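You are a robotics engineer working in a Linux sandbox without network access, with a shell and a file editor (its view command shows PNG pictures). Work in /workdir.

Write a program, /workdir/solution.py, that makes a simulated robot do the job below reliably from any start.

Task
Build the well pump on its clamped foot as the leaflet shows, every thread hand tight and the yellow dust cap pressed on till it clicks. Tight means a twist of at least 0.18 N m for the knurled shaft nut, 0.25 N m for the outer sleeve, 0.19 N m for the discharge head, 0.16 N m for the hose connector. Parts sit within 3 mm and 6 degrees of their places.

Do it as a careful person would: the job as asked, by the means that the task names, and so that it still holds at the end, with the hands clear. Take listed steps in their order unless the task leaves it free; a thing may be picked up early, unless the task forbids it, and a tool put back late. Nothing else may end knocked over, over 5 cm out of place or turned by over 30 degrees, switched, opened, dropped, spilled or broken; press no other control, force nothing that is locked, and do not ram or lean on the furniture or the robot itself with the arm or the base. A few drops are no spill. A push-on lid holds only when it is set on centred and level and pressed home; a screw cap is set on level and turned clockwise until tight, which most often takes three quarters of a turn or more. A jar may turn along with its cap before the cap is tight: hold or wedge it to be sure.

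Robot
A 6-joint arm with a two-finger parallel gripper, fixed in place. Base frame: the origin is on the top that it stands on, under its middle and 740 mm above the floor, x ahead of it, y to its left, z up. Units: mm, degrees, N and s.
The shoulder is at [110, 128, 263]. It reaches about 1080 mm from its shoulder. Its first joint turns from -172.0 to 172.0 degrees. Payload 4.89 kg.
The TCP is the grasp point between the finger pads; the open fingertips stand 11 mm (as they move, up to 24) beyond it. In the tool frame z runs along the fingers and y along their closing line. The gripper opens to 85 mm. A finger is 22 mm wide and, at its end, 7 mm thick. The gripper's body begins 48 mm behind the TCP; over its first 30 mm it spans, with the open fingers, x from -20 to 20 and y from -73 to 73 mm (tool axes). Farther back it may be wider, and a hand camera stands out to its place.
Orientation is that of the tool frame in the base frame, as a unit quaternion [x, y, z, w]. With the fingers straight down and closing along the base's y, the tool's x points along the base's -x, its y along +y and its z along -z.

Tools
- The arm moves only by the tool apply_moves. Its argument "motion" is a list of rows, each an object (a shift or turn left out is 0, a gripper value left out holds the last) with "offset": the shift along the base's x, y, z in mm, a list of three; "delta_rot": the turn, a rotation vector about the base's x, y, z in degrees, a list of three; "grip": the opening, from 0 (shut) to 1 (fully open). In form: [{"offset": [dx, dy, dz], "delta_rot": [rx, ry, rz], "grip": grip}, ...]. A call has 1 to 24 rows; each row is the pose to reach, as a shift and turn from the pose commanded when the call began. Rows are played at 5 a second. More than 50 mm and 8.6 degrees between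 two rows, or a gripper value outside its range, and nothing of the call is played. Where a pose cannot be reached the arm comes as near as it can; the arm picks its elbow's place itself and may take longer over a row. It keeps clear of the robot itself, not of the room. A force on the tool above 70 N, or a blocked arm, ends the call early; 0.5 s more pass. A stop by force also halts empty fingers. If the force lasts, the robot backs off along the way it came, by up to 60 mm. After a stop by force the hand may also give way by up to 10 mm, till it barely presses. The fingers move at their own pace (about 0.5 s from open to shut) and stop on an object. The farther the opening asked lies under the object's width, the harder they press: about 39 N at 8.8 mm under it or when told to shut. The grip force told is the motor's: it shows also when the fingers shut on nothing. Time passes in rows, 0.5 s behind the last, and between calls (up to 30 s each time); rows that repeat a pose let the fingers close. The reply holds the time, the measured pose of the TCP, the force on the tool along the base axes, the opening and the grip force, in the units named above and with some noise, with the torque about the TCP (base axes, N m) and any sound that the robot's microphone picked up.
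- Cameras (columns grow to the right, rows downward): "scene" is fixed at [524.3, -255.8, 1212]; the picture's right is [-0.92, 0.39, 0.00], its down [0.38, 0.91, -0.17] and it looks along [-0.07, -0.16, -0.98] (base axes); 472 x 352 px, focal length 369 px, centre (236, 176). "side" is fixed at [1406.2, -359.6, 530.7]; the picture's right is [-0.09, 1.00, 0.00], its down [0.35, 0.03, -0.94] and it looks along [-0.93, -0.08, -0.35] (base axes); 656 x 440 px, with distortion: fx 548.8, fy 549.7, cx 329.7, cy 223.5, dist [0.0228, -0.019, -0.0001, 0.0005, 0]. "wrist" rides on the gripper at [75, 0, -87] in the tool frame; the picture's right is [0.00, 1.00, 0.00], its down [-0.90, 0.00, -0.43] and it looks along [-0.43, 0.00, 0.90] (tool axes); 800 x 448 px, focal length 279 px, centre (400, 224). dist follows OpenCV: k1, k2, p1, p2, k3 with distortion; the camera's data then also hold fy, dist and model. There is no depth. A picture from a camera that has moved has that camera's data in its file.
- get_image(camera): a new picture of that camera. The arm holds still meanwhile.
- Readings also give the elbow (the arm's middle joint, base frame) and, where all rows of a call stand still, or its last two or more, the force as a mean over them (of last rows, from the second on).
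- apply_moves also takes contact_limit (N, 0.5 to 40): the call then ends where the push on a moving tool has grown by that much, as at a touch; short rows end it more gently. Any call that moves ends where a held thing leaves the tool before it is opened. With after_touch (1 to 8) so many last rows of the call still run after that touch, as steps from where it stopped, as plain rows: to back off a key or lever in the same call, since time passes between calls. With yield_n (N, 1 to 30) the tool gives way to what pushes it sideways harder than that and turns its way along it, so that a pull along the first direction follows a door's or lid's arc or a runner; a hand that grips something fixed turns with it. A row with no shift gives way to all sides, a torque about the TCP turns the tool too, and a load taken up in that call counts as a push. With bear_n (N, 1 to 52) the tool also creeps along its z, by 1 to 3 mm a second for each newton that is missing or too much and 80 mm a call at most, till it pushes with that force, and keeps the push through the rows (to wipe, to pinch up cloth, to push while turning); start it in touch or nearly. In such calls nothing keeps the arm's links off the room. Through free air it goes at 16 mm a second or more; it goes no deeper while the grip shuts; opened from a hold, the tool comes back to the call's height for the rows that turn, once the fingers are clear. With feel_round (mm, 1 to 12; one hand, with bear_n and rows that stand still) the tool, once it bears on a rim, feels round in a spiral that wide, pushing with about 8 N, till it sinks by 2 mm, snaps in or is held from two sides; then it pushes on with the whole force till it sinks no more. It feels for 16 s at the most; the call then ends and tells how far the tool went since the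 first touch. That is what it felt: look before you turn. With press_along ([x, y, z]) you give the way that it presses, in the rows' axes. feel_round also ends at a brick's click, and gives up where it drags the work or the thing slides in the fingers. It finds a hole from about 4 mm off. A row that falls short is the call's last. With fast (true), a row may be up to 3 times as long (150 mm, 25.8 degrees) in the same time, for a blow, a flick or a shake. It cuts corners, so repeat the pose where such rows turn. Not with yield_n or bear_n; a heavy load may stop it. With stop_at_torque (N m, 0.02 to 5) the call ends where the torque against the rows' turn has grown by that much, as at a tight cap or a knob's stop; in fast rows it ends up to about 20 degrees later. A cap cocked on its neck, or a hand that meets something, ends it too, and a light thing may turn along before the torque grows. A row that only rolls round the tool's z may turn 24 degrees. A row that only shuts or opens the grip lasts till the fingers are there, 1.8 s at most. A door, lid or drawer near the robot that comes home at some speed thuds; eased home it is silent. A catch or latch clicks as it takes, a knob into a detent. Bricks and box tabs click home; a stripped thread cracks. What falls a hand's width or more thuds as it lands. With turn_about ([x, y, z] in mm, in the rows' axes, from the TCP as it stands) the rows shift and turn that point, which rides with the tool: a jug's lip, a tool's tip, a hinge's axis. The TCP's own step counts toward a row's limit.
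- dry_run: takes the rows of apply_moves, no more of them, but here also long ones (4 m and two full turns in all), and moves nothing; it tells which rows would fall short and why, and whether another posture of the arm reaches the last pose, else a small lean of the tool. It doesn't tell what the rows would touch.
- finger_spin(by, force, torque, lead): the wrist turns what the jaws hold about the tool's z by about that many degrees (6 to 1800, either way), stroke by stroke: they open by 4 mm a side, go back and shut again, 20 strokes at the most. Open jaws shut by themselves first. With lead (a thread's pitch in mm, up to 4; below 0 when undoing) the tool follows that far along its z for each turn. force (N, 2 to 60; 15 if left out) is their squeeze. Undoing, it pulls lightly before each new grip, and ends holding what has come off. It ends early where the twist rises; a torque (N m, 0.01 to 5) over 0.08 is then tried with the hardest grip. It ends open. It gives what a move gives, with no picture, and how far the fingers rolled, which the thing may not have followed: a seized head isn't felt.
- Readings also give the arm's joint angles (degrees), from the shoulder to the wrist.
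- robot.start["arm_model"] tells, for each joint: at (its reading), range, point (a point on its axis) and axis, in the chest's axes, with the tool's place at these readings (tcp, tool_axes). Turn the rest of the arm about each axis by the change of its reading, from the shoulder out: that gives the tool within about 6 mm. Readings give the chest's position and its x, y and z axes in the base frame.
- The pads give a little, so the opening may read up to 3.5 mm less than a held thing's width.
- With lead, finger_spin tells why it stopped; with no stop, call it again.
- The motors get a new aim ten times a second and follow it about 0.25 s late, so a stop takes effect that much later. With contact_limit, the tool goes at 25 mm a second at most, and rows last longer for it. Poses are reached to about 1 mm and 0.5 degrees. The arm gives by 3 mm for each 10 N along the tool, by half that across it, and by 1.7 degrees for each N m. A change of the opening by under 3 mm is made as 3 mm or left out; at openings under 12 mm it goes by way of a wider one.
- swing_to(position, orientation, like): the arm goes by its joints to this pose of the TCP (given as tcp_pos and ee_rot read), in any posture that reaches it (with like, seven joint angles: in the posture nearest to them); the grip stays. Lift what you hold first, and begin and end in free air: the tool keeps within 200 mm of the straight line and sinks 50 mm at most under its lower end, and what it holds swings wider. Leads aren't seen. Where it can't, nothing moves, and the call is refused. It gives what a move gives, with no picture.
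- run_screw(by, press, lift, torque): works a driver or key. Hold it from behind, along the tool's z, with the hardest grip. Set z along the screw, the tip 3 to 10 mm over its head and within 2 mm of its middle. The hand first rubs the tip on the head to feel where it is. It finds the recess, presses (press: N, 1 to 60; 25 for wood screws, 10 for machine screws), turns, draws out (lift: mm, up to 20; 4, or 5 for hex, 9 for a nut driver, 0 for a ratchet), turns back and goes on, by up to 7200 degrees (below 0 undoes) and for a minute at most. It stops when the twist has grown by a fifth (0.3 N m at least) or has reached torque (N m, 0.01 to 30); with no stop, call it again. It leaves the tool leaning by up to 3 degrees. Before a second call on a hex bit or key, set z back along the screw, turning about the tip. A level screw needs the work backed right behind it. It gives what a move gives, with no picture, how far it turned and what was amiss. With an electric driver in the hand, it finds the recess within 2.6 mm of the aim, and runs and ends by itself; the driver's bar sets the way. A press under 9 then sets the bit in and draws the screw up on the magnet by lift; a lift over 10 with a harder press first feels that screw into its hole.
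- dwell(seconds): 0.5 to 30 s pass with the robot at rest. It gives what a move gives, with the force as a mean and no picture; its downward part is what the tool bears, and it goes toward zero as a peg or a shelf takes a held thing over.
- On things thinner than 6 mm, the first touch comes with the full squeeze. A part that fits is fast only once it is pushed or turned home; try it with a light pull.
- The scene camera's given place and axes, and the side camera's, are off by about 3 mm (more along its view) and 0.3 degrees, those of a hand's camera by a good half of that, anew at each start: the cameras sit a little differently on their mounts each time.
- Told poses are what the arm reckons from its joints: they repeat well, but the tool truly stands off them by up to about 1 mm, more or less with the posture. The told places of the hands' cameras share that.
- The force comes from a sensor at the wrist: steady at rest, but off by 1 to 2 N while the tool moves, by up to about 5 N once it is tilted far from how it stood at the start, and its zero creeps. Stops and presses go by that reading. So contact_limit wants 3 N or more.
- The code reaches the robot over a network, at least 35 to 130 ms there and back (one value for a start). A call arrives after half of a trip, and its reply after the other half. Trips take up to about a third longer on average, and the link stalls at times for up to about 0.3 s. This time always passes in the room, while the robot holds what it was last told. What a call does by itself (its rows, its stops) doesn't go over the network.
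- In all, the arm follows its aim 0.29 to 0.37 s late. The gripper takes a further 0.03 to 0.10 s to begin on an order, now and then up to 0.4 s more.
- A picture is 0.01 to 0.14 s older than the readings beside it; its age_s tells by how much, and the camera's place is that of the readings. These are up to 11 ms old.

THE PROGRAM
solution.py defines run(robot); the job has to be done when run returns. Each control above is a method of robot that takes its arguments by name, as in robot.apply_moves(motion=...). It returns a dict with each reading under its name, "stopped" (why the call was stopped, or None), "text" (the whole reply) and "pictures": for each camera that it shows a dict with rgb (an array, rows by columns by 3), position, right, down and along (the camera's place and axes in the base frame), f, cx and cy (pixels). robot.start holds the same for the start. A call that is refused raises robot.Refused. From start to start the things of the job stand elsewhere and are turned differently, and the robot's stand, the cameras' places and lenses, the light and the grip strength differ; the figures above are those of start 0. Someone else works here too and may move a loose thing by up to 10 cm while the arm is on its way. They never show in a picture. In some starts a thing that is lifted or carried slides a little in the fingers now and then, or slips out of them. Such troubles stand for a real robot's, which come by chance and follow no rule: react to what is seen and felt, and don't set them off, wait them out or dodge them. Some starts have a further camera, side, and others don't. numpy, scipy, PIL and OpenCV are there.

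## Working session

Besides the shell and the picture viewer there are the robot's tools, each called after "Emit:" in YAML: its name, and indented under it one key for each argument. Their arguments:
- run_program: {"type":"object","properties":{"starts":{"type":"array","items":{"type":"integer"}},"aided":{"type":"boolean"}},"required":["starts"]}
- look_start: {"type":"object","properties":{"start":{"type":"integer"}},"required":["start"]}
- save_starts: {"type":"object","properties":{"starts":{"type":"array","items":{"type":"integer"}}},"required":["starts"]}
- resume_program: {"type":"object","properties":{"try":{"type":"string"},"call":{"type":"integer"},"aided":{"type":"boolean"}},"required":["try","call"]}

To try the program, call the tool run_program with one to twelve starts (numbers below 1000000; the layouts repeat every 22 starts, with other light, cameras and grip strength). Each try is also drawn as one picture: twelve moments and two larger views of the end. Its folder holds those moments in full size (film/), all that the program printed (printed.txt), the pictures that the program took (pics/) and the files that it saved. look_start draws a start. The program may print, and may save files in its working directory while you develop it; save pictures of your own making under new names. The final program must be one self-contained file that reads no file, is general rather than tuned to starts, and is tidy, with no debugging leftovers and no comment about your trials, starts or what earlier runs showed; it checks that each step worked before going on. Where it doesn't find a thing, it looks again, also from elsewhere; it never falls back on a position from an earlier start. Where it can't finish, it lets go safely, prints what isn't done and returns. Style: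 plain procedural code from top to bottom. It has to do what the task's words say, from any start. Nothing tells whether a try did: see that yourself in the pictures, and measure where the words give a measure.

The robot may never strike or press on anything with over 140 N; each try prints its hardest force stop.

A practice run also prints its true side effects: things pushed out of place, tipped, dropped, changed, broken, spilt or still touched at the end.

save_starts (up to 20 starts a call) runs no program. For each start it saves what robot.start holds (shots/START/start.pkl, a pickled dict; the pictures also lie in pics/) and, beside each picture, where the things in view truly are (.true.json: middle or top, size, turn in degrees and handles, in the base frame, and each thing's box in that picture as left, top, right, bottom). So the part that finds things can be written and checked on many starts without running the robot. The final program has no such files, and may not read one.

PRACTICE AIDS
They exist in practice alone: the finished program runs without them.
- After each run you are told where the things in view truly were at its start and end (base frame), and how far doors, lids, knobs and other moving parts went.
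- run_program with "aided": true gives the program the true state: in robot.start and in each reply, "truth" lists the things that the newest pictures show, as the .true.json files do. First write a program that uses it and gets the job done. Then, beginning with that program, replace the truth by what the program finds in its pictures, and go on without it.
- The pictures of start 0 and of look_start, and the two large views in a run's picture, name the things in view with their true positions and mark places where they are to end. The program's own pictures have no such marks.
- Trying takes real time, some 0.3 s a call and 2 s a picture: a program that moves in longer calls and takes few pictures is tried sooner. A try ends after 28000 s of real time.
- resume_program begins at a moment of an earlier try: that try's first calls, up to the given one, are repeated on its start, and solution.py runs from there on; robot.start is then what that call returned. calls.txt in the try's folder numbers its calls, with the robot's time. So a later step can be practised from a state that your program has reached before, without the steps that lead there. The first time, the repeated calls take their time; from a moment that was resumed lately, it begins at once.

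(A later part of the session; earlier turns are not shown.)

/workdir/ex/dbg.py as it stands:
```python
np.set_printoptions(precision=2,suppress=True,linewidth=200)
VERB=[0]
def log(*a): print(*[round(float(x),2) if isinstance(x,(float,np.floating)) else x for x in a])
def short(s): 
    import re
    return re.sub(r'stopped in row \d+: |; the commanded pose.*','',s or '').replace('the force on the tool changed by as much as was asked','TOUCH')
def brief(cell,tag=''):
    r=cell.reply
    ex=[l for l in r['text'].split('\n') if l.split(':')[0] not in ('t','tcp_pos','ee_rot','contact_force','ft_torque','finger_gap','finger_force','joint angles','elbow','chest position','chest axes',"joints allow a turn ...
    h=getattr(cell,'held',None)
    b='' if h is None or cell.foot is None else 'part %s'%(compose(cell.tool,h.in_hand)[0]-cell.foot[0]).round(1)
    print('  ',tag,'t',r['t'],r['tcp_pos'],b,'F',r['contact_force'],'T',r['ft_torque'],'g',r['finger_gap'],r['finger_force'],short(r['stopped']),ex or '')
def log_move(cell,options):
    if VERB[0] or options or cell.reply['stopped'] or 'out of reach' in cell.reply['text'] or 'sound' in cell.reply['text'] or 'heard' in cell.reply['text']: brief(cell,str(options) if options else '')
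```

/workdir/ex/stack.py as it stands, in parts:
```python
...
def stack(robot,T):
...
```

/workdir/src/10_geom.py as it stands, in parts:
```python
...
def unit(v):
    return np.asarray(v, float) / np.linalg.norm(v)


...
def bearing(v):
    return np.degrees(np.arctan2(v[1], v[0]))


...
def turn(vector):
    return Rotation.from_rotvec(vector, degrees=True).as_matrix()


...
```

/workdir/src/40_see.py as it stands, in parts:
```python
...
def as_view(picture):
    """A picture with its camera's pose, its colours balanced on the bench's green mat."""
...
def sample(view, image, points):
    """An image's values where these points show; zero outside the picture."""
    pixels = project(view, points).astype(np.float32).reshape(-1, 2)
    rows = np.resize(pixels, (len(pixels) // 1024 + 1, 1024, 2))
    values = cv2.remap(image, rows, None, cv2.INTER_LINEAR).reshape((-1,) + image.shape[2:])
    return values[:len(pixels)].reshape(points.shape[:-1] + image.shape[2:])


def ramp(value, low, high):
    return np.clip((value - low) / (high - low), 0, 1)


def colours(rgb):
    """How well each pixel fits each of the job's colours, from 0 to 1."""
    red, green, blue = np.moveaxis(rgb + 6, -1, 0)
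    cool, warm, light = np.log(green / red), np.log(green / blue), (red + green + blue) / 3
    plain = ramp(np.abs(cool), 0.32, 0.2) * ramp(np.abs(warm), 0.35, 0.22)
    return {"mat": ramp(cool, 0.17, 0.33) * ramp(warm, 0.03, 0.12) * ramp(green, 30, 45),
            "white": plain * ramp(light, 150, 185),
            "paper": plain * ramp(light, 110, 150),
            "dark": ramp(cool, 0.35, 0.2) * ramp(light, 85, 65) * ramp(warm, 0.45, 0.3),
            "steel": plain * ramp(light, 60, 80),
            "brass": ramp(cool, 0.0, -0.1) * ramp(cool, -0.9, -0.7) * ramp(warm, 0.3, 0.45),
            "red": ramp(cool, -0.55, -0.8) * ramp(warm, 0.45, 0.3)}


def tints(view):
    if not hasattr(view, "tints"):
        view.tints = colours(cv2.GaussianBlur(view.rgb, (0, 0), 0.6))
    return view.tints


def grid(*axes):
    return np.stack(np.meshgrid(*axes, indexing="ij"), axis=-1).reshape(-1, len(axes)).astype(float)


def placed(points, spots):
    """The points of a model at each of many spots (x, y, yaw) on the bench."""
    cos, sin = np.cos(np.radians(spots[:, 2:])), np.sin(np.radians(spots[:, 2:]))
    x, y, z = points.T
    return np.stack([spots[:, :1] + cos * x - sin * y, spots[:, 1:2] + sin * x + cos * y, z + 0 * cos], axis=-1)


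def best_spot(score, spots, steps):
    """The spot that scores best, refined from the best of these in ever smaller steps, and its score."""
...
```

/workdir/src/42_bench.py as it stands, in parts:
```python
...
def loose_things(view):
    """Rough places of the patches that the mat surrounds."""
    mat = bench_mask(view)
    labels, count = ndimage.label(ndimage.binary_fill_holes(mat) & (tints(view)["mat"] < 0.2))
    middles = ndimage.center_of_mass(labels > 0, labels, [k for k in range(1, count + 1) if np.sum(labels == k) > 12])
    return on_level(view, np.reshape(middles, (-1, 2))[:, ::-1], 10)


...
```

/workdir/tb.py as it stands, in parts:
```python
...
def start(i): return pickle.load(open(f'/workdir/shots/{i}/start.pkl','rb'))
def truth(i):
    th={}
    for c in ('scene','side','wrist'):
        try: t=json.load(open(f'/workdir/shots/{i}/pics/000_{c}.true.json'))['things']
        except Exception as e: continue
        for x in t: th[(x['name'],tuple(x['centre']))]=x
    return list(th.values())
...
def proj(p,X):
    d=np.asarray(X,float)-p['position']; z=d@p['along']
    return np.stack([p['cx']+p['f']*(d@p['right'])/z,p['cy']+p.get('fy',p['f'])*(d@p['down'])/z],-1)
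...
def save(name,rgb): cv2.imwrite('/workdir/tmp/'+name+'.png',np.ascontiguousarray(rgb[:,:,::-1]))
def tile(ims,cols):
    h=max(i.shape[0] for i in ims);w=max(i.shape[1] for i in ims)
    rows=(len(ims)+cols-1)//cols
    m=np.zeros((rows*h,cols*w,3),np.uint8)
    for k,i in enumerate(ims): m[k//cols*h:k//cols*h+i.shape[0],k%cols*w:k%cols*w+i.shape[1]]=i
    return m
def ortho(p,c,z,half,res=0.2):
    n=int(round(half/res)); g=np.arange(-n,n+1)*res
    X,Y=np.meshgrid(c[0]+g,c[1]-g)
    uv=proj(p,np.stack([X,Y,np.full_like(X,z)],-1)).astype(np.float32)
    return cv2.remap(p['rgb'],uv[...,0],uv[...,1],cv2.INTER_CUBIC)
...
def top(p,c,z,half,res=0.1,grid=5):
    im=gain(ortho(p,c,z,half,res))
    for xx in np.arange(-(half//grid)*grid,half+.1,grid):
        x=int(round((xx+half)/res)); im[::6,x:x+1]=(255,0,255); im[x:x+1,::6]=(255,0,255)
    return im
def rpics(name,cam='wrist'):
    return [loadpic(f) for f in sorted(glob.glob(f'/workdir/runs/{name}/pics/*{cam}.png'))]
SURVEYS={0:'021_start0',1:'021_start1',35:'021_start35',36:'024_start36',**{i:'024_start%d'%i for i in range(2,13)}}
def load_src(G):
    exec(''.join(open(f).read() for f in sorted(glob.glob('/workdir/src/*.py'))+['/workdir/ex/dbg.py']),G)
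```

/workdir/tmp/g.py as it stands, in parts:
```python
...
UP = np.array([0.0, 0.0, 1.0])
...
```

View /workdir/tmp/a.png

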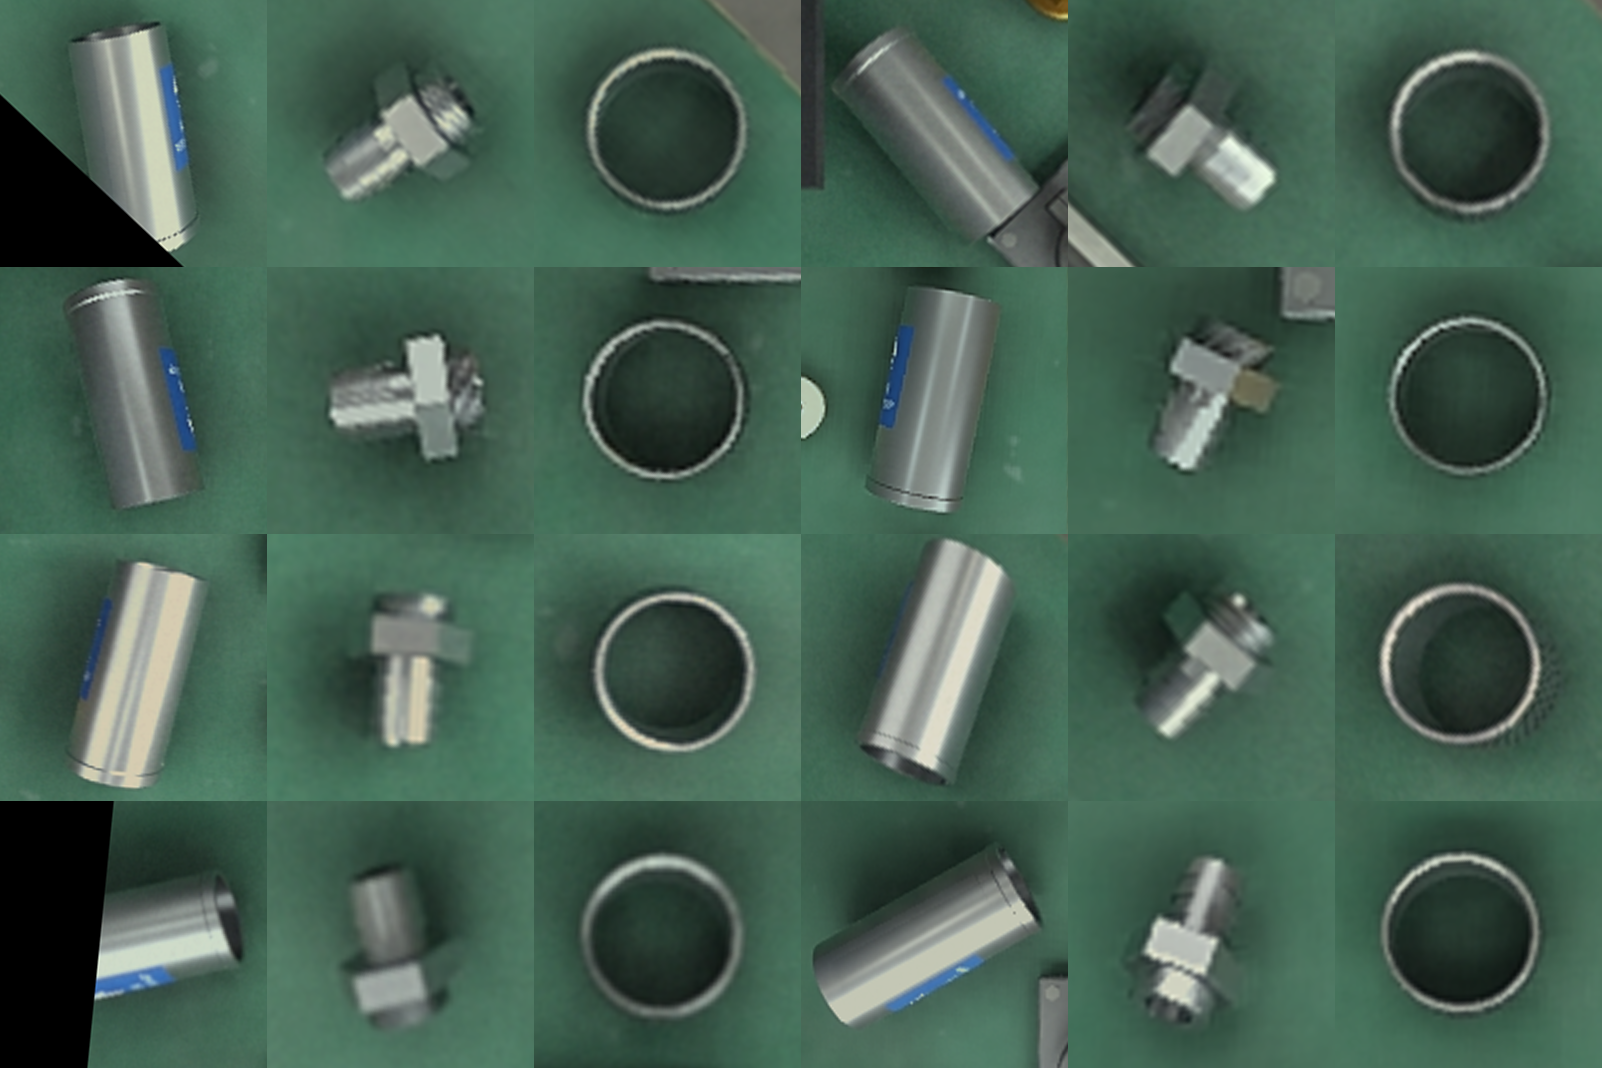

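```bash
cd /workdir && python3 - <<'E'
s=open('src/40_see.py').read()
a=s.index('def colours(rgb):'); b=s.index('def tints(view):')
s=s[:a]+'''def colours(rgb):
    """How well each pixel fits each of the job's colours, from 0 to 1."""
    red, green, blue = np.moveaxis(rgb + 6, -1, 0)
    cool, warm, light = np.log(green / red), np.log(green / blue), (red + green + blue) / 3
    plain = ramp(np.abs(cool - 0.03), 0.26, 0.14) * ramp(np.abs(warm - 0.04), 0.3, 0.16)
    mat = ramp(cool, 0.16, 0.3) * ramp(warm, 0.02, 0.09) * ramp(warm, 0.45, 0.3) * ramp(green, 22, 36)
    return {"mat": mat, "solid": 1 - mat,
            "white": plain * ramp(light, 125, 170),
            "paper": plain * ramp(light, 110, 150),
            "dark": plain * ramp(light, 115, 80),
            "steel": plain * ramp(light, 50, 80),
            "dim": ramp(light, 110, 75),
            "brass": ramp(cool, 0.18, 0.02) * ramp(cool, -0.6, -0.4) * ramp(warm, 0.22, 0.42),
            "yellow": ramp(cool, -0.6, -0.4) * ramp(warm, 0.6, 0.9) * ramp(light, 90, 115),
            "red": ramp(cool, -0.4, -0.7) * ramp(warm, 0.5, 0.3)}


'''+s[b:]
open('src/40_see.py','w').write(s)
E
cat > src/05_kinds.py <<'E'

# ---------------------------------------------------------------- the parts

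def grid(*axes):
    return np.stack(np.meshgrid(*axes, indexing="ij"), axis=-1).reshape(-1, len(axes)).astype(float)


def circles(height, *radii):
    angles = np.arange(12) * np.pi / 6
    return np.vstack([np.column_stack([r * np.cos(angles + r), r * np.sin(angles + r), np.full(12, height)]) for r in radii])


def oblong(height, half_length, half_width):
    return np.vstack([grid(np.linspace(-half_length, half_length, 6)[1:-1], (-half_width, half_width), (height,)),
                      grid((-half_length, half_length), np.linspace(-half_width, half_width, 5)[1:-1], (height,))])


def kind(name, count, outline, grip, marks, **more):
    """outline: (radius, low, high) of each stretch; grip: the width gripped and how low the fingertips go;
    marks: (colour, points) that show on the part and round it as it waits on the mat."""
    return SimpleNamespace(name=name, count=count, outline=outline, grip=grip, marks=marks,
                           height=max(stretch[2] for stretch in outline), **more)


RING = kind("strainer ring", 1, [(29, 0, 22)], (58, 6),
            [("solid", circles(22, 28)), ("mat", circles(0, 6, 14)), ("mat", circles(22, 35, 38))])
IMPELLER = kind("stage impeller", 4, [(20, 0, 10.5)], (40, 1.5),
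                [("white", circles(10, 10, 17.5)), ("mat", circles(10, 23.5, 28))])
BOWL = kind("diffuser bowl", 4, [(25.5, 0, 20)], (51, 3),
            [("dark", circles(20, 10, 17, 23)), ("mat", circles(17, 30, 35))])
SPIDER = kind("bearing spider", 1, [(25.5, 0, 12)], (51, 1.5),
              [("solid", circles(12, 10, 23.5)), ("dim", circles(12, 2, 17)), ("brass", circles(8, 11, 22, 25)),
               ("mat", circles(12, 30, 34))])
BUSH = kind("shaft bush", 1, [(12, 0, 18)], (24, 11),
            [("white", circles(18, 9)), ("dim", circles(18, 1.5)), ("mat", circles(16, 17, 21))])
NUT = kind("knurled shaft nut", 1, [(13, 0, 10)], (26, 1.5),
           [("brass", circles(10, 8, 11)), ("dim", circles(10, 1)), ("mat", circles(10, 17, 21))])
SLEEVE = kind("outer sleeve", 1, [(30, 0, 124)], (58, 96),
              [("steel", oblong(55, 45, 8)), ("solid", oblong(40, 57, 22)), ("mat", oblong(35, 72, 37))],
              side_grip=(58, 72, 14))
HEAD = kind("discharge head", 1, [(29, 0, 15), (23.5, 15, 35)], (42, 18),
            [("solid", circles(35, 17)), ("brass", circles(15, 18, 22, 26)), ("brass", circles(35, 10, 17)),
             ("mat", circles(15, 34, 39))])
POPPET = kind("valve poppet", 1, [(12, 0, 6), (6, 6, 33)], (12, 22),
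              [("red", circles(33, 2)), ("red", circles(5, 8)), ("mat", circles(5, 16, 20))])
CONNECTOR = kind("hose connector", 1, [(13, 0, 8), (18.5, 8, 20), (11, 20, 43)], (21, 22),
                 [("steel", grid((-11, -7.5, -4), (-7, 0, 7), (32,))), ("steel", grid((2, 7, 12, 18), (-4, 0, 4), (24,))),
                  ("solid", grid((-19, -16), (-6, 0, 6), (26,))), ("mat", grid((4, 9, 14, 19), (-14, 14), (18,))),
                  ("mat", oblong(20, 27, 24))], side_grip=(21, 33, 8))
CAP = kind("dust cap", 1, [(14, 0, 17)], (27, 4),
           [("yellow", circles(17, 1.5)), ("yellow", circles(17, 6, 11)), ("mat", circles(15, 18, 22))])
FOOT = kind("pump foot", 1, [(62, 0, 10)], None,
            [("brass", circles(55, 14, 19)), ("steel", oblong(10, 55, 40)), ("mat", oblong(10, 66, 51))])
KINDS = (RING, IMPELLER, BOWL, SPIDER, BUSH, NUT, SLEEVE, HEAD, POPPET, CONNECTOR, CAP)
E
python3 - <<'E'
s=open('/workdir/src/40_see.py').read()
a=s.index('def grid('); b=s.index('def placed(')
open('/workdir/src/40_see.py','w').write(s[:a]+s[b:])
E
cat > src/43_find.py <<'E'

# ---------------------------------------------------------------- finding the parts

def likeness(views, marks, spots):
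    """How well a thing's marks show at each spot, from 0 to 1, in the two views that show them best."""
    scores = np.ones((len(views), len(spots)))
    for colour, points in marks:
        there = placed(points, spots)
        scores *= [sample(view, tints(view)[colour], there).mean(axis=1) for view in views]
    return np.sort(scores ** (1 / len(marks)), axis=0)[-2:].mean(axis=0)


def sightings(views, kind, places, most):
    """The best few (score, spot) for a kind of thing near these places."""
    yaws = {SLEEVE.name: range(0, 180, 15), CONNECTOR.name: range(0, 360, 20), FOOT.name: range(0, 180, 15)}.get(kind.name, (0,))
    spots = np.column_stack([places, np.zeros(len(places))])
    spots = spots[likeness(views, kind.marks[:1], spots) > 0.3]
    spots = spots[likeness(views, kind.marks[-1:], spots) > 0.25]
    spots = np.vstack([spots + [0, 0, yaw] for yaw in yaws])
    scores, found = likeness(views, kind.marks, spots), []
    while len(found) < most and len(spots):
        best = spots[np.argmax(scores)]
        spot, score = best_spot(lambda trials: likeness(views, kind.marks, trials), best[None], (3, 3, 8 * (len(yaws) > 1)))
        found.append((score, spot))
        apart = np.linalg.norm(spots[:, :2] - best[:2], axis=1) > 25
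        spots, scores = spots[apart], scores[apart]
    return found
E
cat > tmp/t.py <<'E'
import sys,time; sys.path.insert(0,'/workdir')
import tb; tb.load_src(globals())
from collections import defaultdict
S=defaultdict(list); FT={}
for i,n in tb.SURVEYS.items():
    T=tb.truth(i); s=tb.start(i); sc=as_view(s['pictures']['scene']); mid=np.median(loose_things(sc),axis=0)
    V=[as_view(p) for p in tb.rpics(n)[1:]]
    ax=unit((V[3].told[0]-V[1].told[0])*[1,1,0]); R=turn(UP*bearing(ax))
    places=(mid+grid(np.arange(-700,701,5),np.arange(-330,331,5),(0,))@R.T)[:,:2]
    t0=time.time()
    for k in KINDS+(FOOT,):
        F=sightings(V,k,places,k.count+2); C=np.array([t['centre'][:2] for t in T if t['name']==k.name])
        if len(C)==0: C=F[0][1][None,:2] if k is FOOT else max(F,key=lambda f:f[0])[1][None,:2]
        good=[];bad=[(0,'')]
        for sco,sp in F:
            d=np.linalg.norm(C-sp[:2],axis=1).min()
            if d<9: good.append((sco,d))
            else:
                t=min(T,key=lambda t:np.linalg.norm(t['centre'][:2]-sp[:2])); bad.append((sco,t['name'].split()[-1] if np.linalg.norm(t['centre'][:2]-sp[:2])<40 else '?'))
        if len(good)<k.count: print('MISS',i,k.name,F)
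        S[k.name].append((min(g[0] for g in good) if good else 0,max(g[1] for g in good) if good else 0,max(bad)))
    print(i,round(time.time()-t0,1),end='; ')
print()
for k,v in S.items():
    print('%-18s'%k,'good',np.sort([x[0] for x in v])[[0,1,7]],'err',np.sort([x[1] for x in v])[[7,-2,-1]].round(1),'bad',[(round(float(b[0]),2),b[1]) for b in sorted([x[2] for x in v])[-4:]])
E
python3 tmp/t.py
```

```text
0 5.4; 1 5.8; 35 5.4; 36 5.7; MISS 2 outer sleeve [(np.float64(0.9541915661721737), array([ 239.38, -413.1 ,    5.52])), (np.float64(0.824932770657423), array([ 260.13, -411.46,    3.52])), (np.float64(0.7624146408109044), array([ 302.51, -270.14,  137.52]))]
2 5.7; 3 4.9; 4 5.5; 5 5.9; 6 5.0; 7 5.5; 8 5.5; 9 5.7; MISS 10 outer sleeve [(np.float64(0.9361230166337999), array([280.35, 124.07,  -1.52])), (np.float64(0.8439535047484135), array([311.62, 123.88,   2.52])), (np.float64(0.7893706187249256), array([259.26, 125.99,  -6.48]))]
10 5.2; MISS 11 diffuser bowl [(np.float64(0.9830400463385023), array([ 229.81, -897.49,    0.  ])), (np.float64(0.9642546018378146), array([ 301.29, -580.61,    0.  ])), (np.float64(0.9622487412112151), array([ 159.21, -614.98,    0.  ])), (np.float64(0.9133723834938554), array([ 420.9 , -927.04,    0.  ])), (np.float64(0.6670246580067433), array([ 108.54, -122.16,    0.  ])), (np.float64(0.8068173061216029), array([ 300.35, -599.09,    0.  ]))]
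11 5.6; MISS 12 outer sleeve [(np.float64(0.8317715869829567), array([  78.7 , -479.52,    4.52])), (np.float64(0.7612081136601894), array([ 118.51, -447.13,   75.48])), (np.float64(0.7626216141442594), array([ 127.09, -413.29,   89.48]))]
12 5.0; 
strainer ring      good [0.78 0.85 0.97] err [2.  3.5 4.1] bad [(0.71, 'connector'), (0.71, 'connector'), (0.72, '?'), (0.72, 'connector')]
stage impeller     good [0.84 0.86 0.93] err [3.7 4.7 5.4] bad [(0.71, 'bush'), (0.71, 'bush'), (0.72, 'bush'), (0.77, 'impeller')]
diffuser bowl      good [0.67 0.8  0.96] err [5.5 6.5 8.6] bad [(0.85, 'bowl'), (0.85, 'bowl'), (0.85, 'bowl'), (0.96, 'bowl')]
bearing spider     good [0.87 0.91 0.97] err [2.4 4.4 5.2] bad [(0.84, 'head'), (0.84, 'head'), (0.85, 'head'), (0.85, 'head')]
shaft bush         good [0.82 0.95 1.  ] err [2.9 4.6 5. ] bad [(0.62, 'connector'), (0.65, 'connector'), (0.66, 'connector'), (0.66, 'impeller')]
knurled shaft nut  good [0.91 0.96 0.99] err [2.6 4.2 4.9] bad [(0.77, 'spider'), (0.78, 'spider'), (0.78, 'spider'), (0.79, 'spider')]
outer sleeve       good [0.   0.   0.95] err [4.3 6.9 7.1] bad [(0.92, 'sleeve'), (0.94, 'sleeve'), (0.95, 'sleeve'), (0.95, 'sleeve')]
discharge head     good [0.72 0.78 0.96] err [3.6 5.  5.6] bad [(0.93, 'spider'), (0.93, 'spider'), (0.93, 'spider'), (0.94, 'spider')]
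valve poppet       good [0.87 0.89 0.96] err [2.6 5.2 8.7] bad [(0.68, 'poppet'), (0.69, 'poppet'), (0.71, 'poppet'), (0.71, 'poppet')]
hose connector     good [0.96 0.97 0.99] err [3.5 5.2 7.9] bad [(0.88, 'bush'), (0.88, 'impeller'), (0.88, 'impeller'), (0.89, 'bush')]
dust cap           good [0.86 0.9  0.96] err [0. 0. 0.] bad [(0.81, '?'), (0.81, '?'), (0.81, '?'), (0.82, '?')]
pump foot          good [0.91 0.95 0.97] err [0. 0. 0.] bad [(0.76, '?'), (0.77, '?'), (0.77, '?'), (0.84, '?')]
```

```bash
cd /workdir && python3 - <<'E'
import tb; tb.load_src(globals())
ims=[]
for nm in ('discharge head','bearing spider','knurled shaft nut'):
    for i in tb.SURVEYS:
        if i==9: continue
        T=tb.truth(i)
        c=np.array([t for t in T if t['name']==nm][0]['centre'])
        P=sorted(tb.rpics(tb.SURVEYS[i])[1:],key=lambda p:np.linalg.norm(p['position']-c)+1000*(not 20<tb.proj(p,c)[1]<240))
        p=dict(P[1]); p['rgb']=np.clip(as_view(p).rgb,0,255).astype(np.uint8)
        ims.append(tb.ortho(p,c,c[2]*2,45,.45))
tb.save('a',tb.tile(ims,7))
E
```

```text
(no output)
```

View /workdir/tmp/a.png

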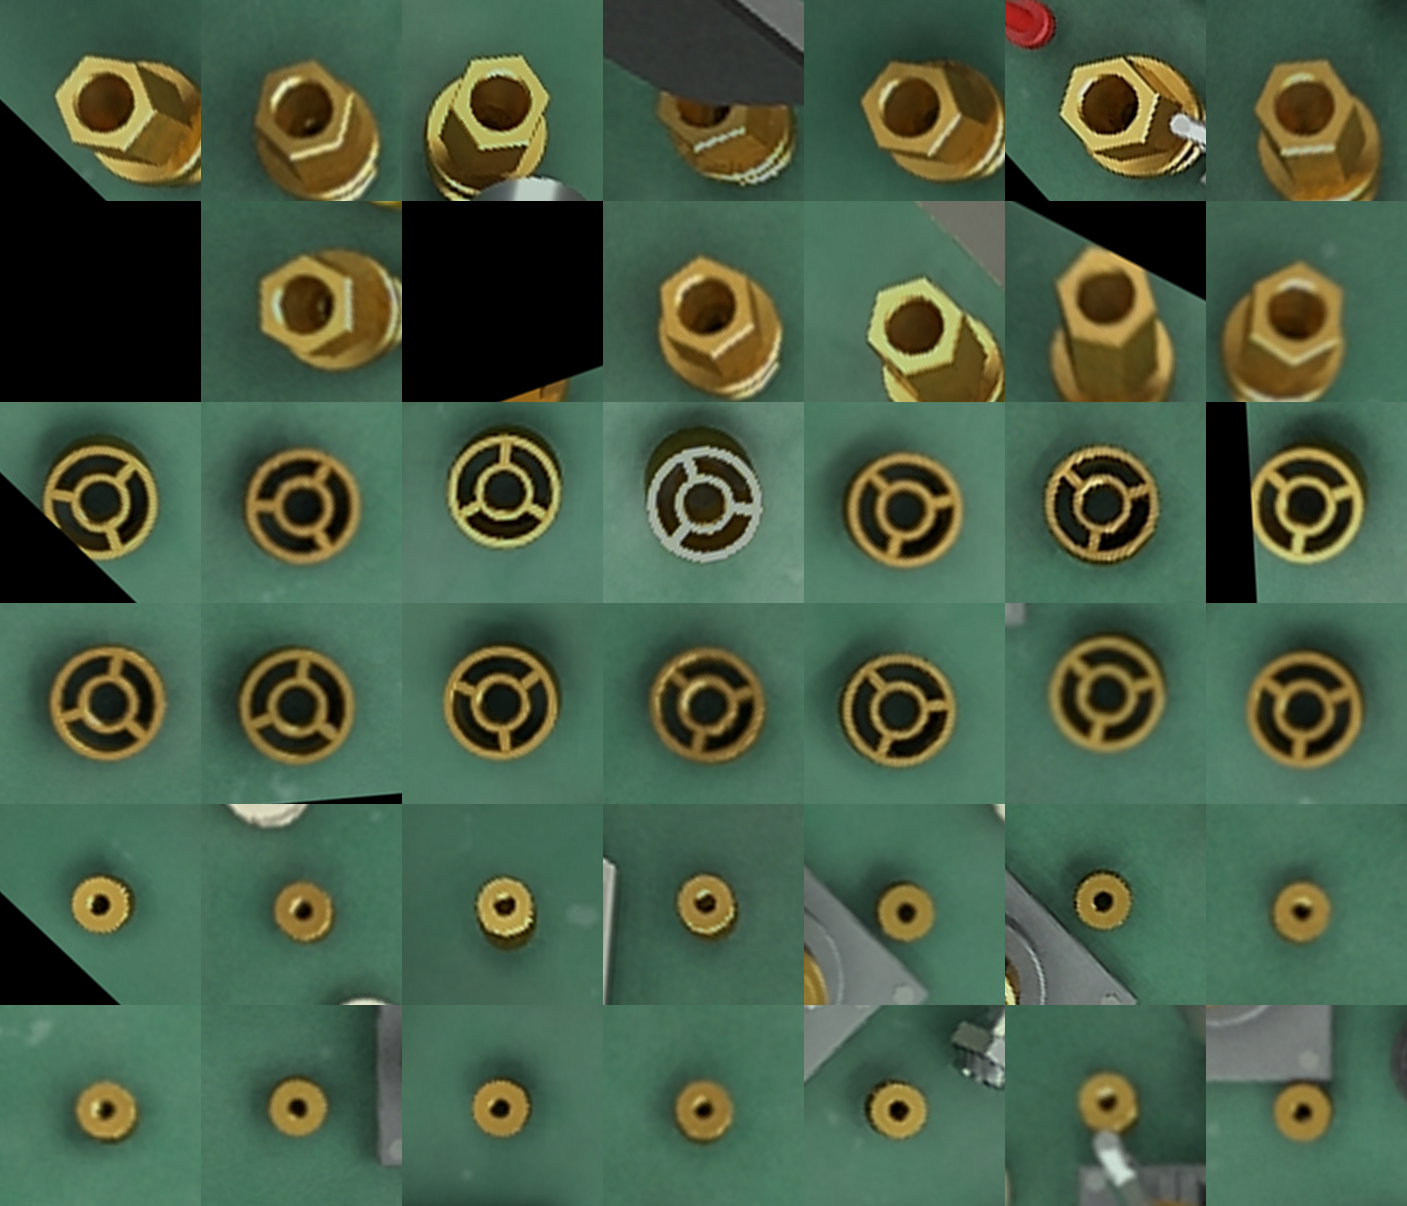

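```bash
cd /workdir && cat tmp/g.py | head -60; for r in 004 005 006 007 008; do echo $r $(ls runs/${r}_*/pics/*wrist.png | wc -l); done; grep -n "def run" -A22 runs/006_start3/solution.py | head -60
```

```text
"""Build the four-stage well pump on its clamped foot, in the order of the leaflet.

Lengths are in mm, angles in degrees, forces in N and twists in N m; all places are in the base frame.
A pose is a pair (position, rotation matrix). A part's pose has its origin at the middle of the part's
lower end and its z along the part's axis.
"""
from types import SimpleNamespace

import cv2
import numpy as np
from scipy import ndimage
from scipy.optimize import least_squares
from scipy.spatial.transform import Rotation

UP = np.array([0.0, 0.0, 1.0])


# ---------------------------------------------------------------- poses

def unit(v):
    return np.asarray(v, float) / np.linalg.norm(v)


def heading(angle):
    return np.array([np.cos(np.radians(angle)), np.sin(np.radians(angle)), 0.0])


def bearing(v):
    return np.degrees(np.arctan2(v[1], v[0]))


def wrap(angle, period=360.0):
    return (angle + period / 2) % period - period / 2


def turn(vector):
    return Rotation.from_rotvec(vector, degrees=True).as_matrix()


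def turn_between(start, end):
    return Rotation.from_matrix(end @ start.T).as_rotvec(degrees=True)


def hand_rotation(yaw, lean=0.0):
    """Fingers down, the camera looking toward yaw. A negative lean brings the camera over the fingertips."""
    return turn(UP * yaw) @ turn([0, 180 - lean, 0])


def frame_along(axis):
    """A rotation whose z is this axis."""
    side = np.cross(UP, axis)
    side = unit(side) if np.linalg.norm(side) > 1e-6 else np.array([0.0, 1.0, 0.0])
    return np.column_stack([np.cross(side, axis), side, axis])


def compose(a, b):
    return a[0] + a[1] @ b[0], a[1] @ b[1]


def inverse(a):
004 5
005 15
006 15
007 7
008 42
27:def run(robot):
28-    S['robot']=robot; note(robot.start)
29-    T={}
30-    for t in robot.start['truth']: T.setdefault(t['name'],t)
31-    go([330,-500,330])
32-    def view(c,az,el,dist,up=False):
33-        a=np.radians(az);e=np.radians(el)
34-        al=np.array([np.cos(a)*np.cos(e),np.sin(a)*np.cos(e),-np.sin(e)])
35-        return campose(np.array(c)-al*dist,al,np.array([np.cos(a)*np.sin(e),np.sin(a)*np.sin(e),np.cos(e)])*(-1 if up else 1))
36-    c=np.array([295,-433,0])
37-    for yaw in (-150,-105,-60,-15,30,75):
38-        R=down(yaw)
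39-        go([c[0],c[1],185]+R.apply([-20,0,0]),R); pic()
40-        go([c[0],c[1],185]+R.apply([-75,0,0]),R); pic()
41-    go([c[0],c[1],260],down(-60))
42-    # side views, camera below the tool
43-    for z,el,dist in ((130,10,150),(80,15,160)):
44-        p,R=view([c[0],c[1],z],-60,el,dist)
45-        print(p)
46-    for az in (-20,):
47-      for z,el,dist in ((130,5,150),(60,15,160)):
48-        p,R=view([c[0],c[1],z],az,el,dist)
49-        print(p)
```

```bash
cd /workdir && grep -n "def run" -A14 runs/007_start3/solution.py | head -30; python3 - <<'E'
import tb,numpy as np
P=tb.rpics('007_start3')[1:]+tb.rpics('006_start3')[1:3]
C=np.array([290.03,-430.49,0])
for p in P: print((p['position']-C).round(),p['along'].round(2))
tb.save('a',tb.tile([tb.top(p,C,55,45,.25,grid=10) for p in P],4))
E
```

```text
38:def run(robot):
39-    S['robot']=robot; note(robot.start)
40-    c=np.array([290.03,-430.47,0])
41-    p=np.array([400,-600,250.]);R=down(-60)
42-    go(p,R); print(err(p,R))
43-    for i in range(3): go(p,R); print(err(p,R))
44-    for d in (.2,.2,.2,.2,-.2,-.2,-.2,-.2,.5,.5,-.5,-.5):
45-        q=S['p'];rel([d,0,0]);print(d,S['p']-q)
46-    for i in range(3): note(robot.dwell(seconds=1)); brief('dwell'); 
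47-    extra()
48-    for g in (1,.6,.47,.3,0):
49-        go([400,-600,45],R,grip=g); rel(hold=3); brief('above')
50-        rel([0,0,-40],n=10,contact_limit=4); brief('touch'); extra()
51-        rel(hold=3); brief('after')
52-    go([400,-600,250],R,grip=1)
[-18.  31. 295.] [ 0.04 -0.08 -1.  ]
[-17.  31. 150.] [ 0.05 -0.08 -1.  ]
[-10.  16. 298.] [-0.02  0.04 -1.  ]
[-10.  17. 154.] [-0.02  0.04 -1.  ]
[ -2.   3. 300.] [-0.08  0.15 -0.99]
[ -1.   3. 156.] [-0.08  0.15 -0.99]
[ 52.  25. 270.] [-0.37 -0.21 -0.9 ]
[  5.  -2. 271.] [-0.37 -0.22 -0.9 ]
```

View /workdir/tmp/a.png

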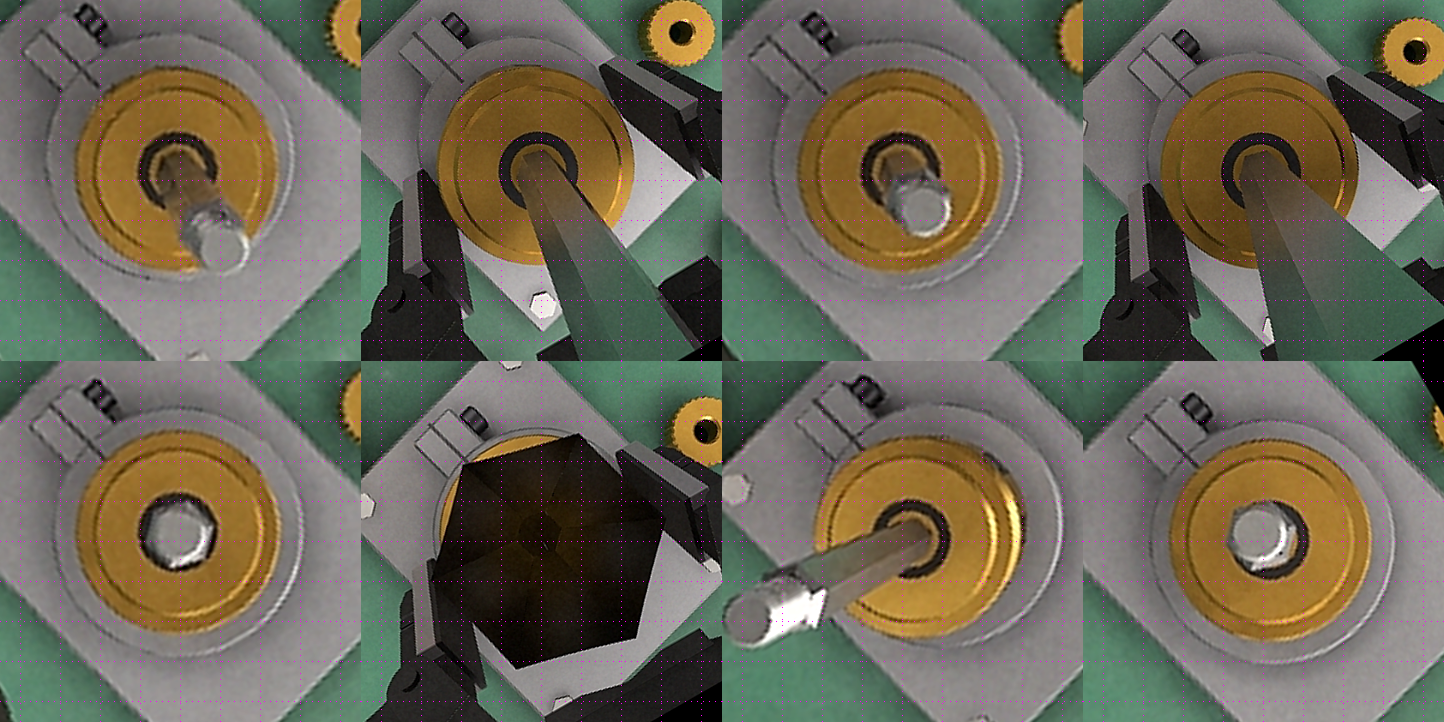

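```bash
cd /workdir && for r in 10 11; do echo == $r; ./pr $r 150 | grep -v "^loc\|open t" | sed -e 's/ t [0-9.]* \[[^]]*\]//; s/ T \[[^]]*\]//' | head -52; done
```

```text
== 10
PICK strainer ring [ 556. -651.    0.] 270 -25 19.43
   {'contact_limit': 6}  F [-0.4, 0.8, -0.1] g 72.0 0.1  
   gripped part [ 265.7 -218.4   -0. ] F [-0.1, 0.8, 0.4] g 58.0 41.6  ['mean force: [-0.49, 0.52,
   {'contact_limit': 6} part [-0.1  0.  22. ] F [-0.3, 0.3, -0.1] g 58.0 42.2 TOUCH 
PICK stage impeller [ 393. -484.    0.] 290 -25 19.97
   {'contact_limit': 6}  F [-0.5, 0.1, -0.3] g 54.4 0.0  
   gripped part [102.8 -52.2  -0. ] F [-0.8, 0.4, -0.7] g 39.9 41.9  ['mean force: [-0.79, 0.21, -
   {'contact_limit': 32} part [ 0.  -0.1 56.7] F [0.4, 2.9, 11.0] g 39.9 41.8  
   {'contact_limit': 4}  F [-0.9, 0.0, 0.1] g 19.5 0.0 TOUCH 
top at 67.78
   press 67.7  F [-1.4, 2.6, 8.6] g 19.5 0.0  ['mean force: [-1.14, 2.48, 8.44]']
   press 67.6  F [-1.6, 4.7, 18.0] g 19.5 0.1  ['mean force: [-1.85, 4.8, 17.75]']
   press 67.5  F [-2.5, 7.3, 27.6] g 19.9 0.9  ['mean force: [-2.38, 7.27, 27.45]']
   press 67.4  F [-2.9, 9.4, 37.0] g 19.9 1.4  ['mean force: [-2.8, 9.5, 36.72]']
   press 67.3  F [-3.0, 11.7, 46.4] g 20.4 1.9  ['mean force: [-3.03, 11.28, 45.75]']
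PICK diffuser bowl [ 279. -564.    0.] 280 -25 19.97
   {'contact_limit': 6}  F [-0.6, 0.6, -0.4] g 65.1 0.1  
   gripped part [ -11.1 -131.9   -0. ] F [-0.9, 0.9, 0.4] g 50.8 41.8  ['mean force: [-0.54, 0.83
   {'contact_limit': 6} part [ 0.3 -0.1 54. ] F [-0.5, 0.5, 0.7] g 50.8 42.3 TOUCH 
PICK stage impeller [ 479. -524.    0.] 300 -25 19.94
   {'contact_limit': 6}  F [-0.1, 1.1, -0.7] g 54.4 0.1  
   gripped part [187.9 -91.9   0. ] F [-0.7, 1.0, -0.2] g 39.9 41.7  ['mean force: [-0.52, 0.85, 
   {'contact_limit': 32} part [-0.1 -0.2 77.9] F [-1.8, 5.7, 19.9] g 39.7 41.8  
   {'contact_limit': 4}  F [-0.8, 0.4, 0.2] g 19.5 0.1 TOUCH 
top at 89.68
   press 89.6  F [-1.7, 2.4, 8.3] g 19.5 0.1  ['mean force: [-1.29, 2.67, 8.37]']
   press 89.5  F [-1.9, 4.8, 18.0] g 19.5 0.4  ['mean force: [-1.84, 4.76, 17.69]']
   press 86.8  F [-1.8, 5.2, 20.4] g 19.5 0.0  ['mean force: [-2.11, 5.27, 20.28]']
   press 84.5  F [-1.9, 6.2, 20.8] g 19.5 0.2  ['mean force: [-2.13, 6.14, 20.89]']
   press 84.4  F [-2.5, 8.3, 30.8] g 19.9 0.9  ['mean force: [-2.58, 8.24, 30.83]']
PICK diffuser bowl [ 534. -447.    0.] 300 -25 19.91
   {'contact_limit': 6}  F [-0.5, 0.9, -0.4] g 65.1 0.1  
   gripped part [243.8 -15.5   0. ] F [-0.6, 0.5, 0.6] g 50.8 41.8  ['mean force: [-0.7, 0.39, 0
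   {'contact_limit': 6} part [ 0.  -0.1 71. ] F [-0.1, -0.2, 0.7] g 50.8 42.5 TOUCH 
PICK stage impeller [ 495. -774.    0.] 20 -25 17.96
   {'contact_limit': 6}  F [0.6, 0.2, 0.1] g 53.5 0.2  
   gripped part [ 204.8 -342.5    0. ] F [-0.1, 1.0, 1.2] g 39.9 41.6  ['mean force: [-0.12, 0.8
   {'contact_limit': 32} part [ 0.4 -0.5 93.4] F [1.3, 1.9, 14.8] g 39.9 41.9  
   {'contact_limit': 4}  F [-1.0, 1.1, -0.9] g 19.5 0.1 TOUCH 
top at 103.58
   press 102.9  F [-1.4, 2.5, 6.5] g 19.5 0.0  ['mean force: [-1.25, 2.37, 6.09]']
   press 101.6  F [-0.9, 3.0, 11.2] g 19.5 0.9  ['mean force: [-1.27, 3.01, 10.67]']
   press 101.5  F [-1.8, 6.0, 21.4] g 19.5 0.4  ['mean force: [-1.83, 5.7, 20.71]']
   press 101.4  F [-2.5, 7.2, 27.5] g 19.5 0.6  ['mean force: [-2.32, 7.24, 27.36]']
   press 101.2  F [-3.0, 9.3, 36.5] g 19.5 0.0  ['mean force: [-2.86, 9.31, 36.32]']
PICK diffuser bowl [ 632. -518.    0.] 270 -25 19.23
   {'contact_limit': 6}  F [-0.5, 0.5, -0.5] g 64.9 0.0  
   gripped part [341.6 -86.    0. ] F [-0.2, 0.4, -0.1] g 50.8 42.0  ['mean force: [-0.48, 0.48, 
   {'contact_limit': 6} part [-0.5 -0.5 88.2] F [-0.4, 0.7, 0.6] g 50.8 41.8 TOUCH 
PICK stage impeller [ 658. -642.    0.] 240 -25 18.61
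   {'contact_limit': 6}  F [-0.7, 1.3, -0.2] g 54.8 0.0  
   gripped part [ 368.4 -209.8   -0. ] F [-1.1, 1.0, 0.1] g 39.7 42.0  ['mean force: [-1.27, 1.0
== 11
t: 387.8
tcp_pos: [289.5, -430.1, 177.0]
ee_rot: [0.497, 0.868, 0.0, -0.003]
contact_force: [0.3, 1.4, -0.6]
ft_torque: [-0.18, 0.05, -0.02]
finger_gap: 26.0
finger_force: 41.4
joint angles: [-77.7, 10.6, 0.0, 121.2, 131.5, 90.3, -18.1]
elbow: [82.9, -75.0, 680.9]
joints allow a turn about the tool's z of: [190.0, -150.0]
chest position: [0.0, -0.2, 262.9]
chest axes: [[1.0, 0.0, 0.0], [0.0, 1.0, 0.0], [0.0, 0.0, 1.0]]
TOUCH
   spin {'by': 720, 'lead': 1.25, 'torque': 0.25, 'force': 15}  F [0.0, 1.0, -0.3] g 38.9 0.1  ['
t: 437.6
tcp_pos: [290.4, -431.4, 174.7]
ee_rot: [0.497, 0.868, -0.004, -0.004]
contact_force: [0.0, 1.0, -0.3]
mean force: [0.1, 0.78, -0.13]
ft_torque: [-0.15, 0.0, -0.02]
finger_gap: 38.9
finger_force: 0.1
joint angles: [-77.5, 11.0, 0.0, 121.3, 132.2, 90.7, -17.8]
elbow: [84.0, -77.9, 680.0]
chest position: [0.0, -0.2, 262.9]
chest axes: [[1.0, 0.0, 0.0], [0.0, 1.0, 0.0], [0.0, 0.0, 1.0]]
fingers rolled: 720.0
strokes: 6
   truth {'name': 'knurled shaft nut', 'centre': [290.0, -431.0, 153.0], 'size': [26.0, 26.0, 10.0], 'yaw': 136.0, 'tilt': 0, 'foot_top_z': [148.0, 15
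   spin {'by': 720, 'lead': 1.25, 'torque': 0.25, 'force': 15}  F [-0.4, 1.1, 0.1] g 38.9 0.0  
   truth {'name': 'knurled shaft nut', 'centre': [290.0, -431.0, 151.0], 'size': [26.0, 26.0, 10.0], 'yaw': 135.0, 'tilt': 0, 'foot_top_z': [146.0, 15
   spin {'by': 720, 'lead': 1.25, 'torque': 0.25, 'force': 15}  F [0.2, 1.3, 0.3] g 38.9 0.1  ['
   truth {'name': 'knurled shaft nut', 'centre': [290.0, -431.0, 148.0], 'size': [26.0, 26.0, 10.0], 'yaw': 136.0, 'tilt': 0, 'foot_top_z': [143.0, 15
   spin {'by': 720, 'lead': 1.25, 'torque': 0.25, 'force': 15}  F [0.2, 0.8, 0.0] g 38.9 0.1 the
   truth {'name': 'knurled shaft nut', 'centre': [290.0, -431.0, 147.0], 'size': [26.0, 26.0, 10.0], 'yaw': -148.0, 'tilt': 0, 'foot_top_z': [142.0, 1
   spin {'by': 720, 'lead': 1.25, 'torque': 0.25, 'force': 15}  F [0.0, 1.1, -0.1] g 38.9 0.1 th
   truth {'name': 'knurled shaft nut', 'centre': [290.0, -431.0, 147.0], 'size': [26.0, 26.0, 10.0], 'yaw': -148.0, 'tilt': 0, 'foot_top_z': [142.0, 1
   spin {'by': 720, 'lead': 1.25, 'torque': 0.25, 'force': 15}  F [0.1, 1.3, 0.3] g 38.4 0.0 the 
   truth {'name': 'knurled shaft nut', 'centre': [290.0, -431.0, 147.0], 'size': [26.0, 26.0, 10.0], 'yaw': -148.0, 'tilt': 0, 'foot_top_z': [142.0, 1
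```

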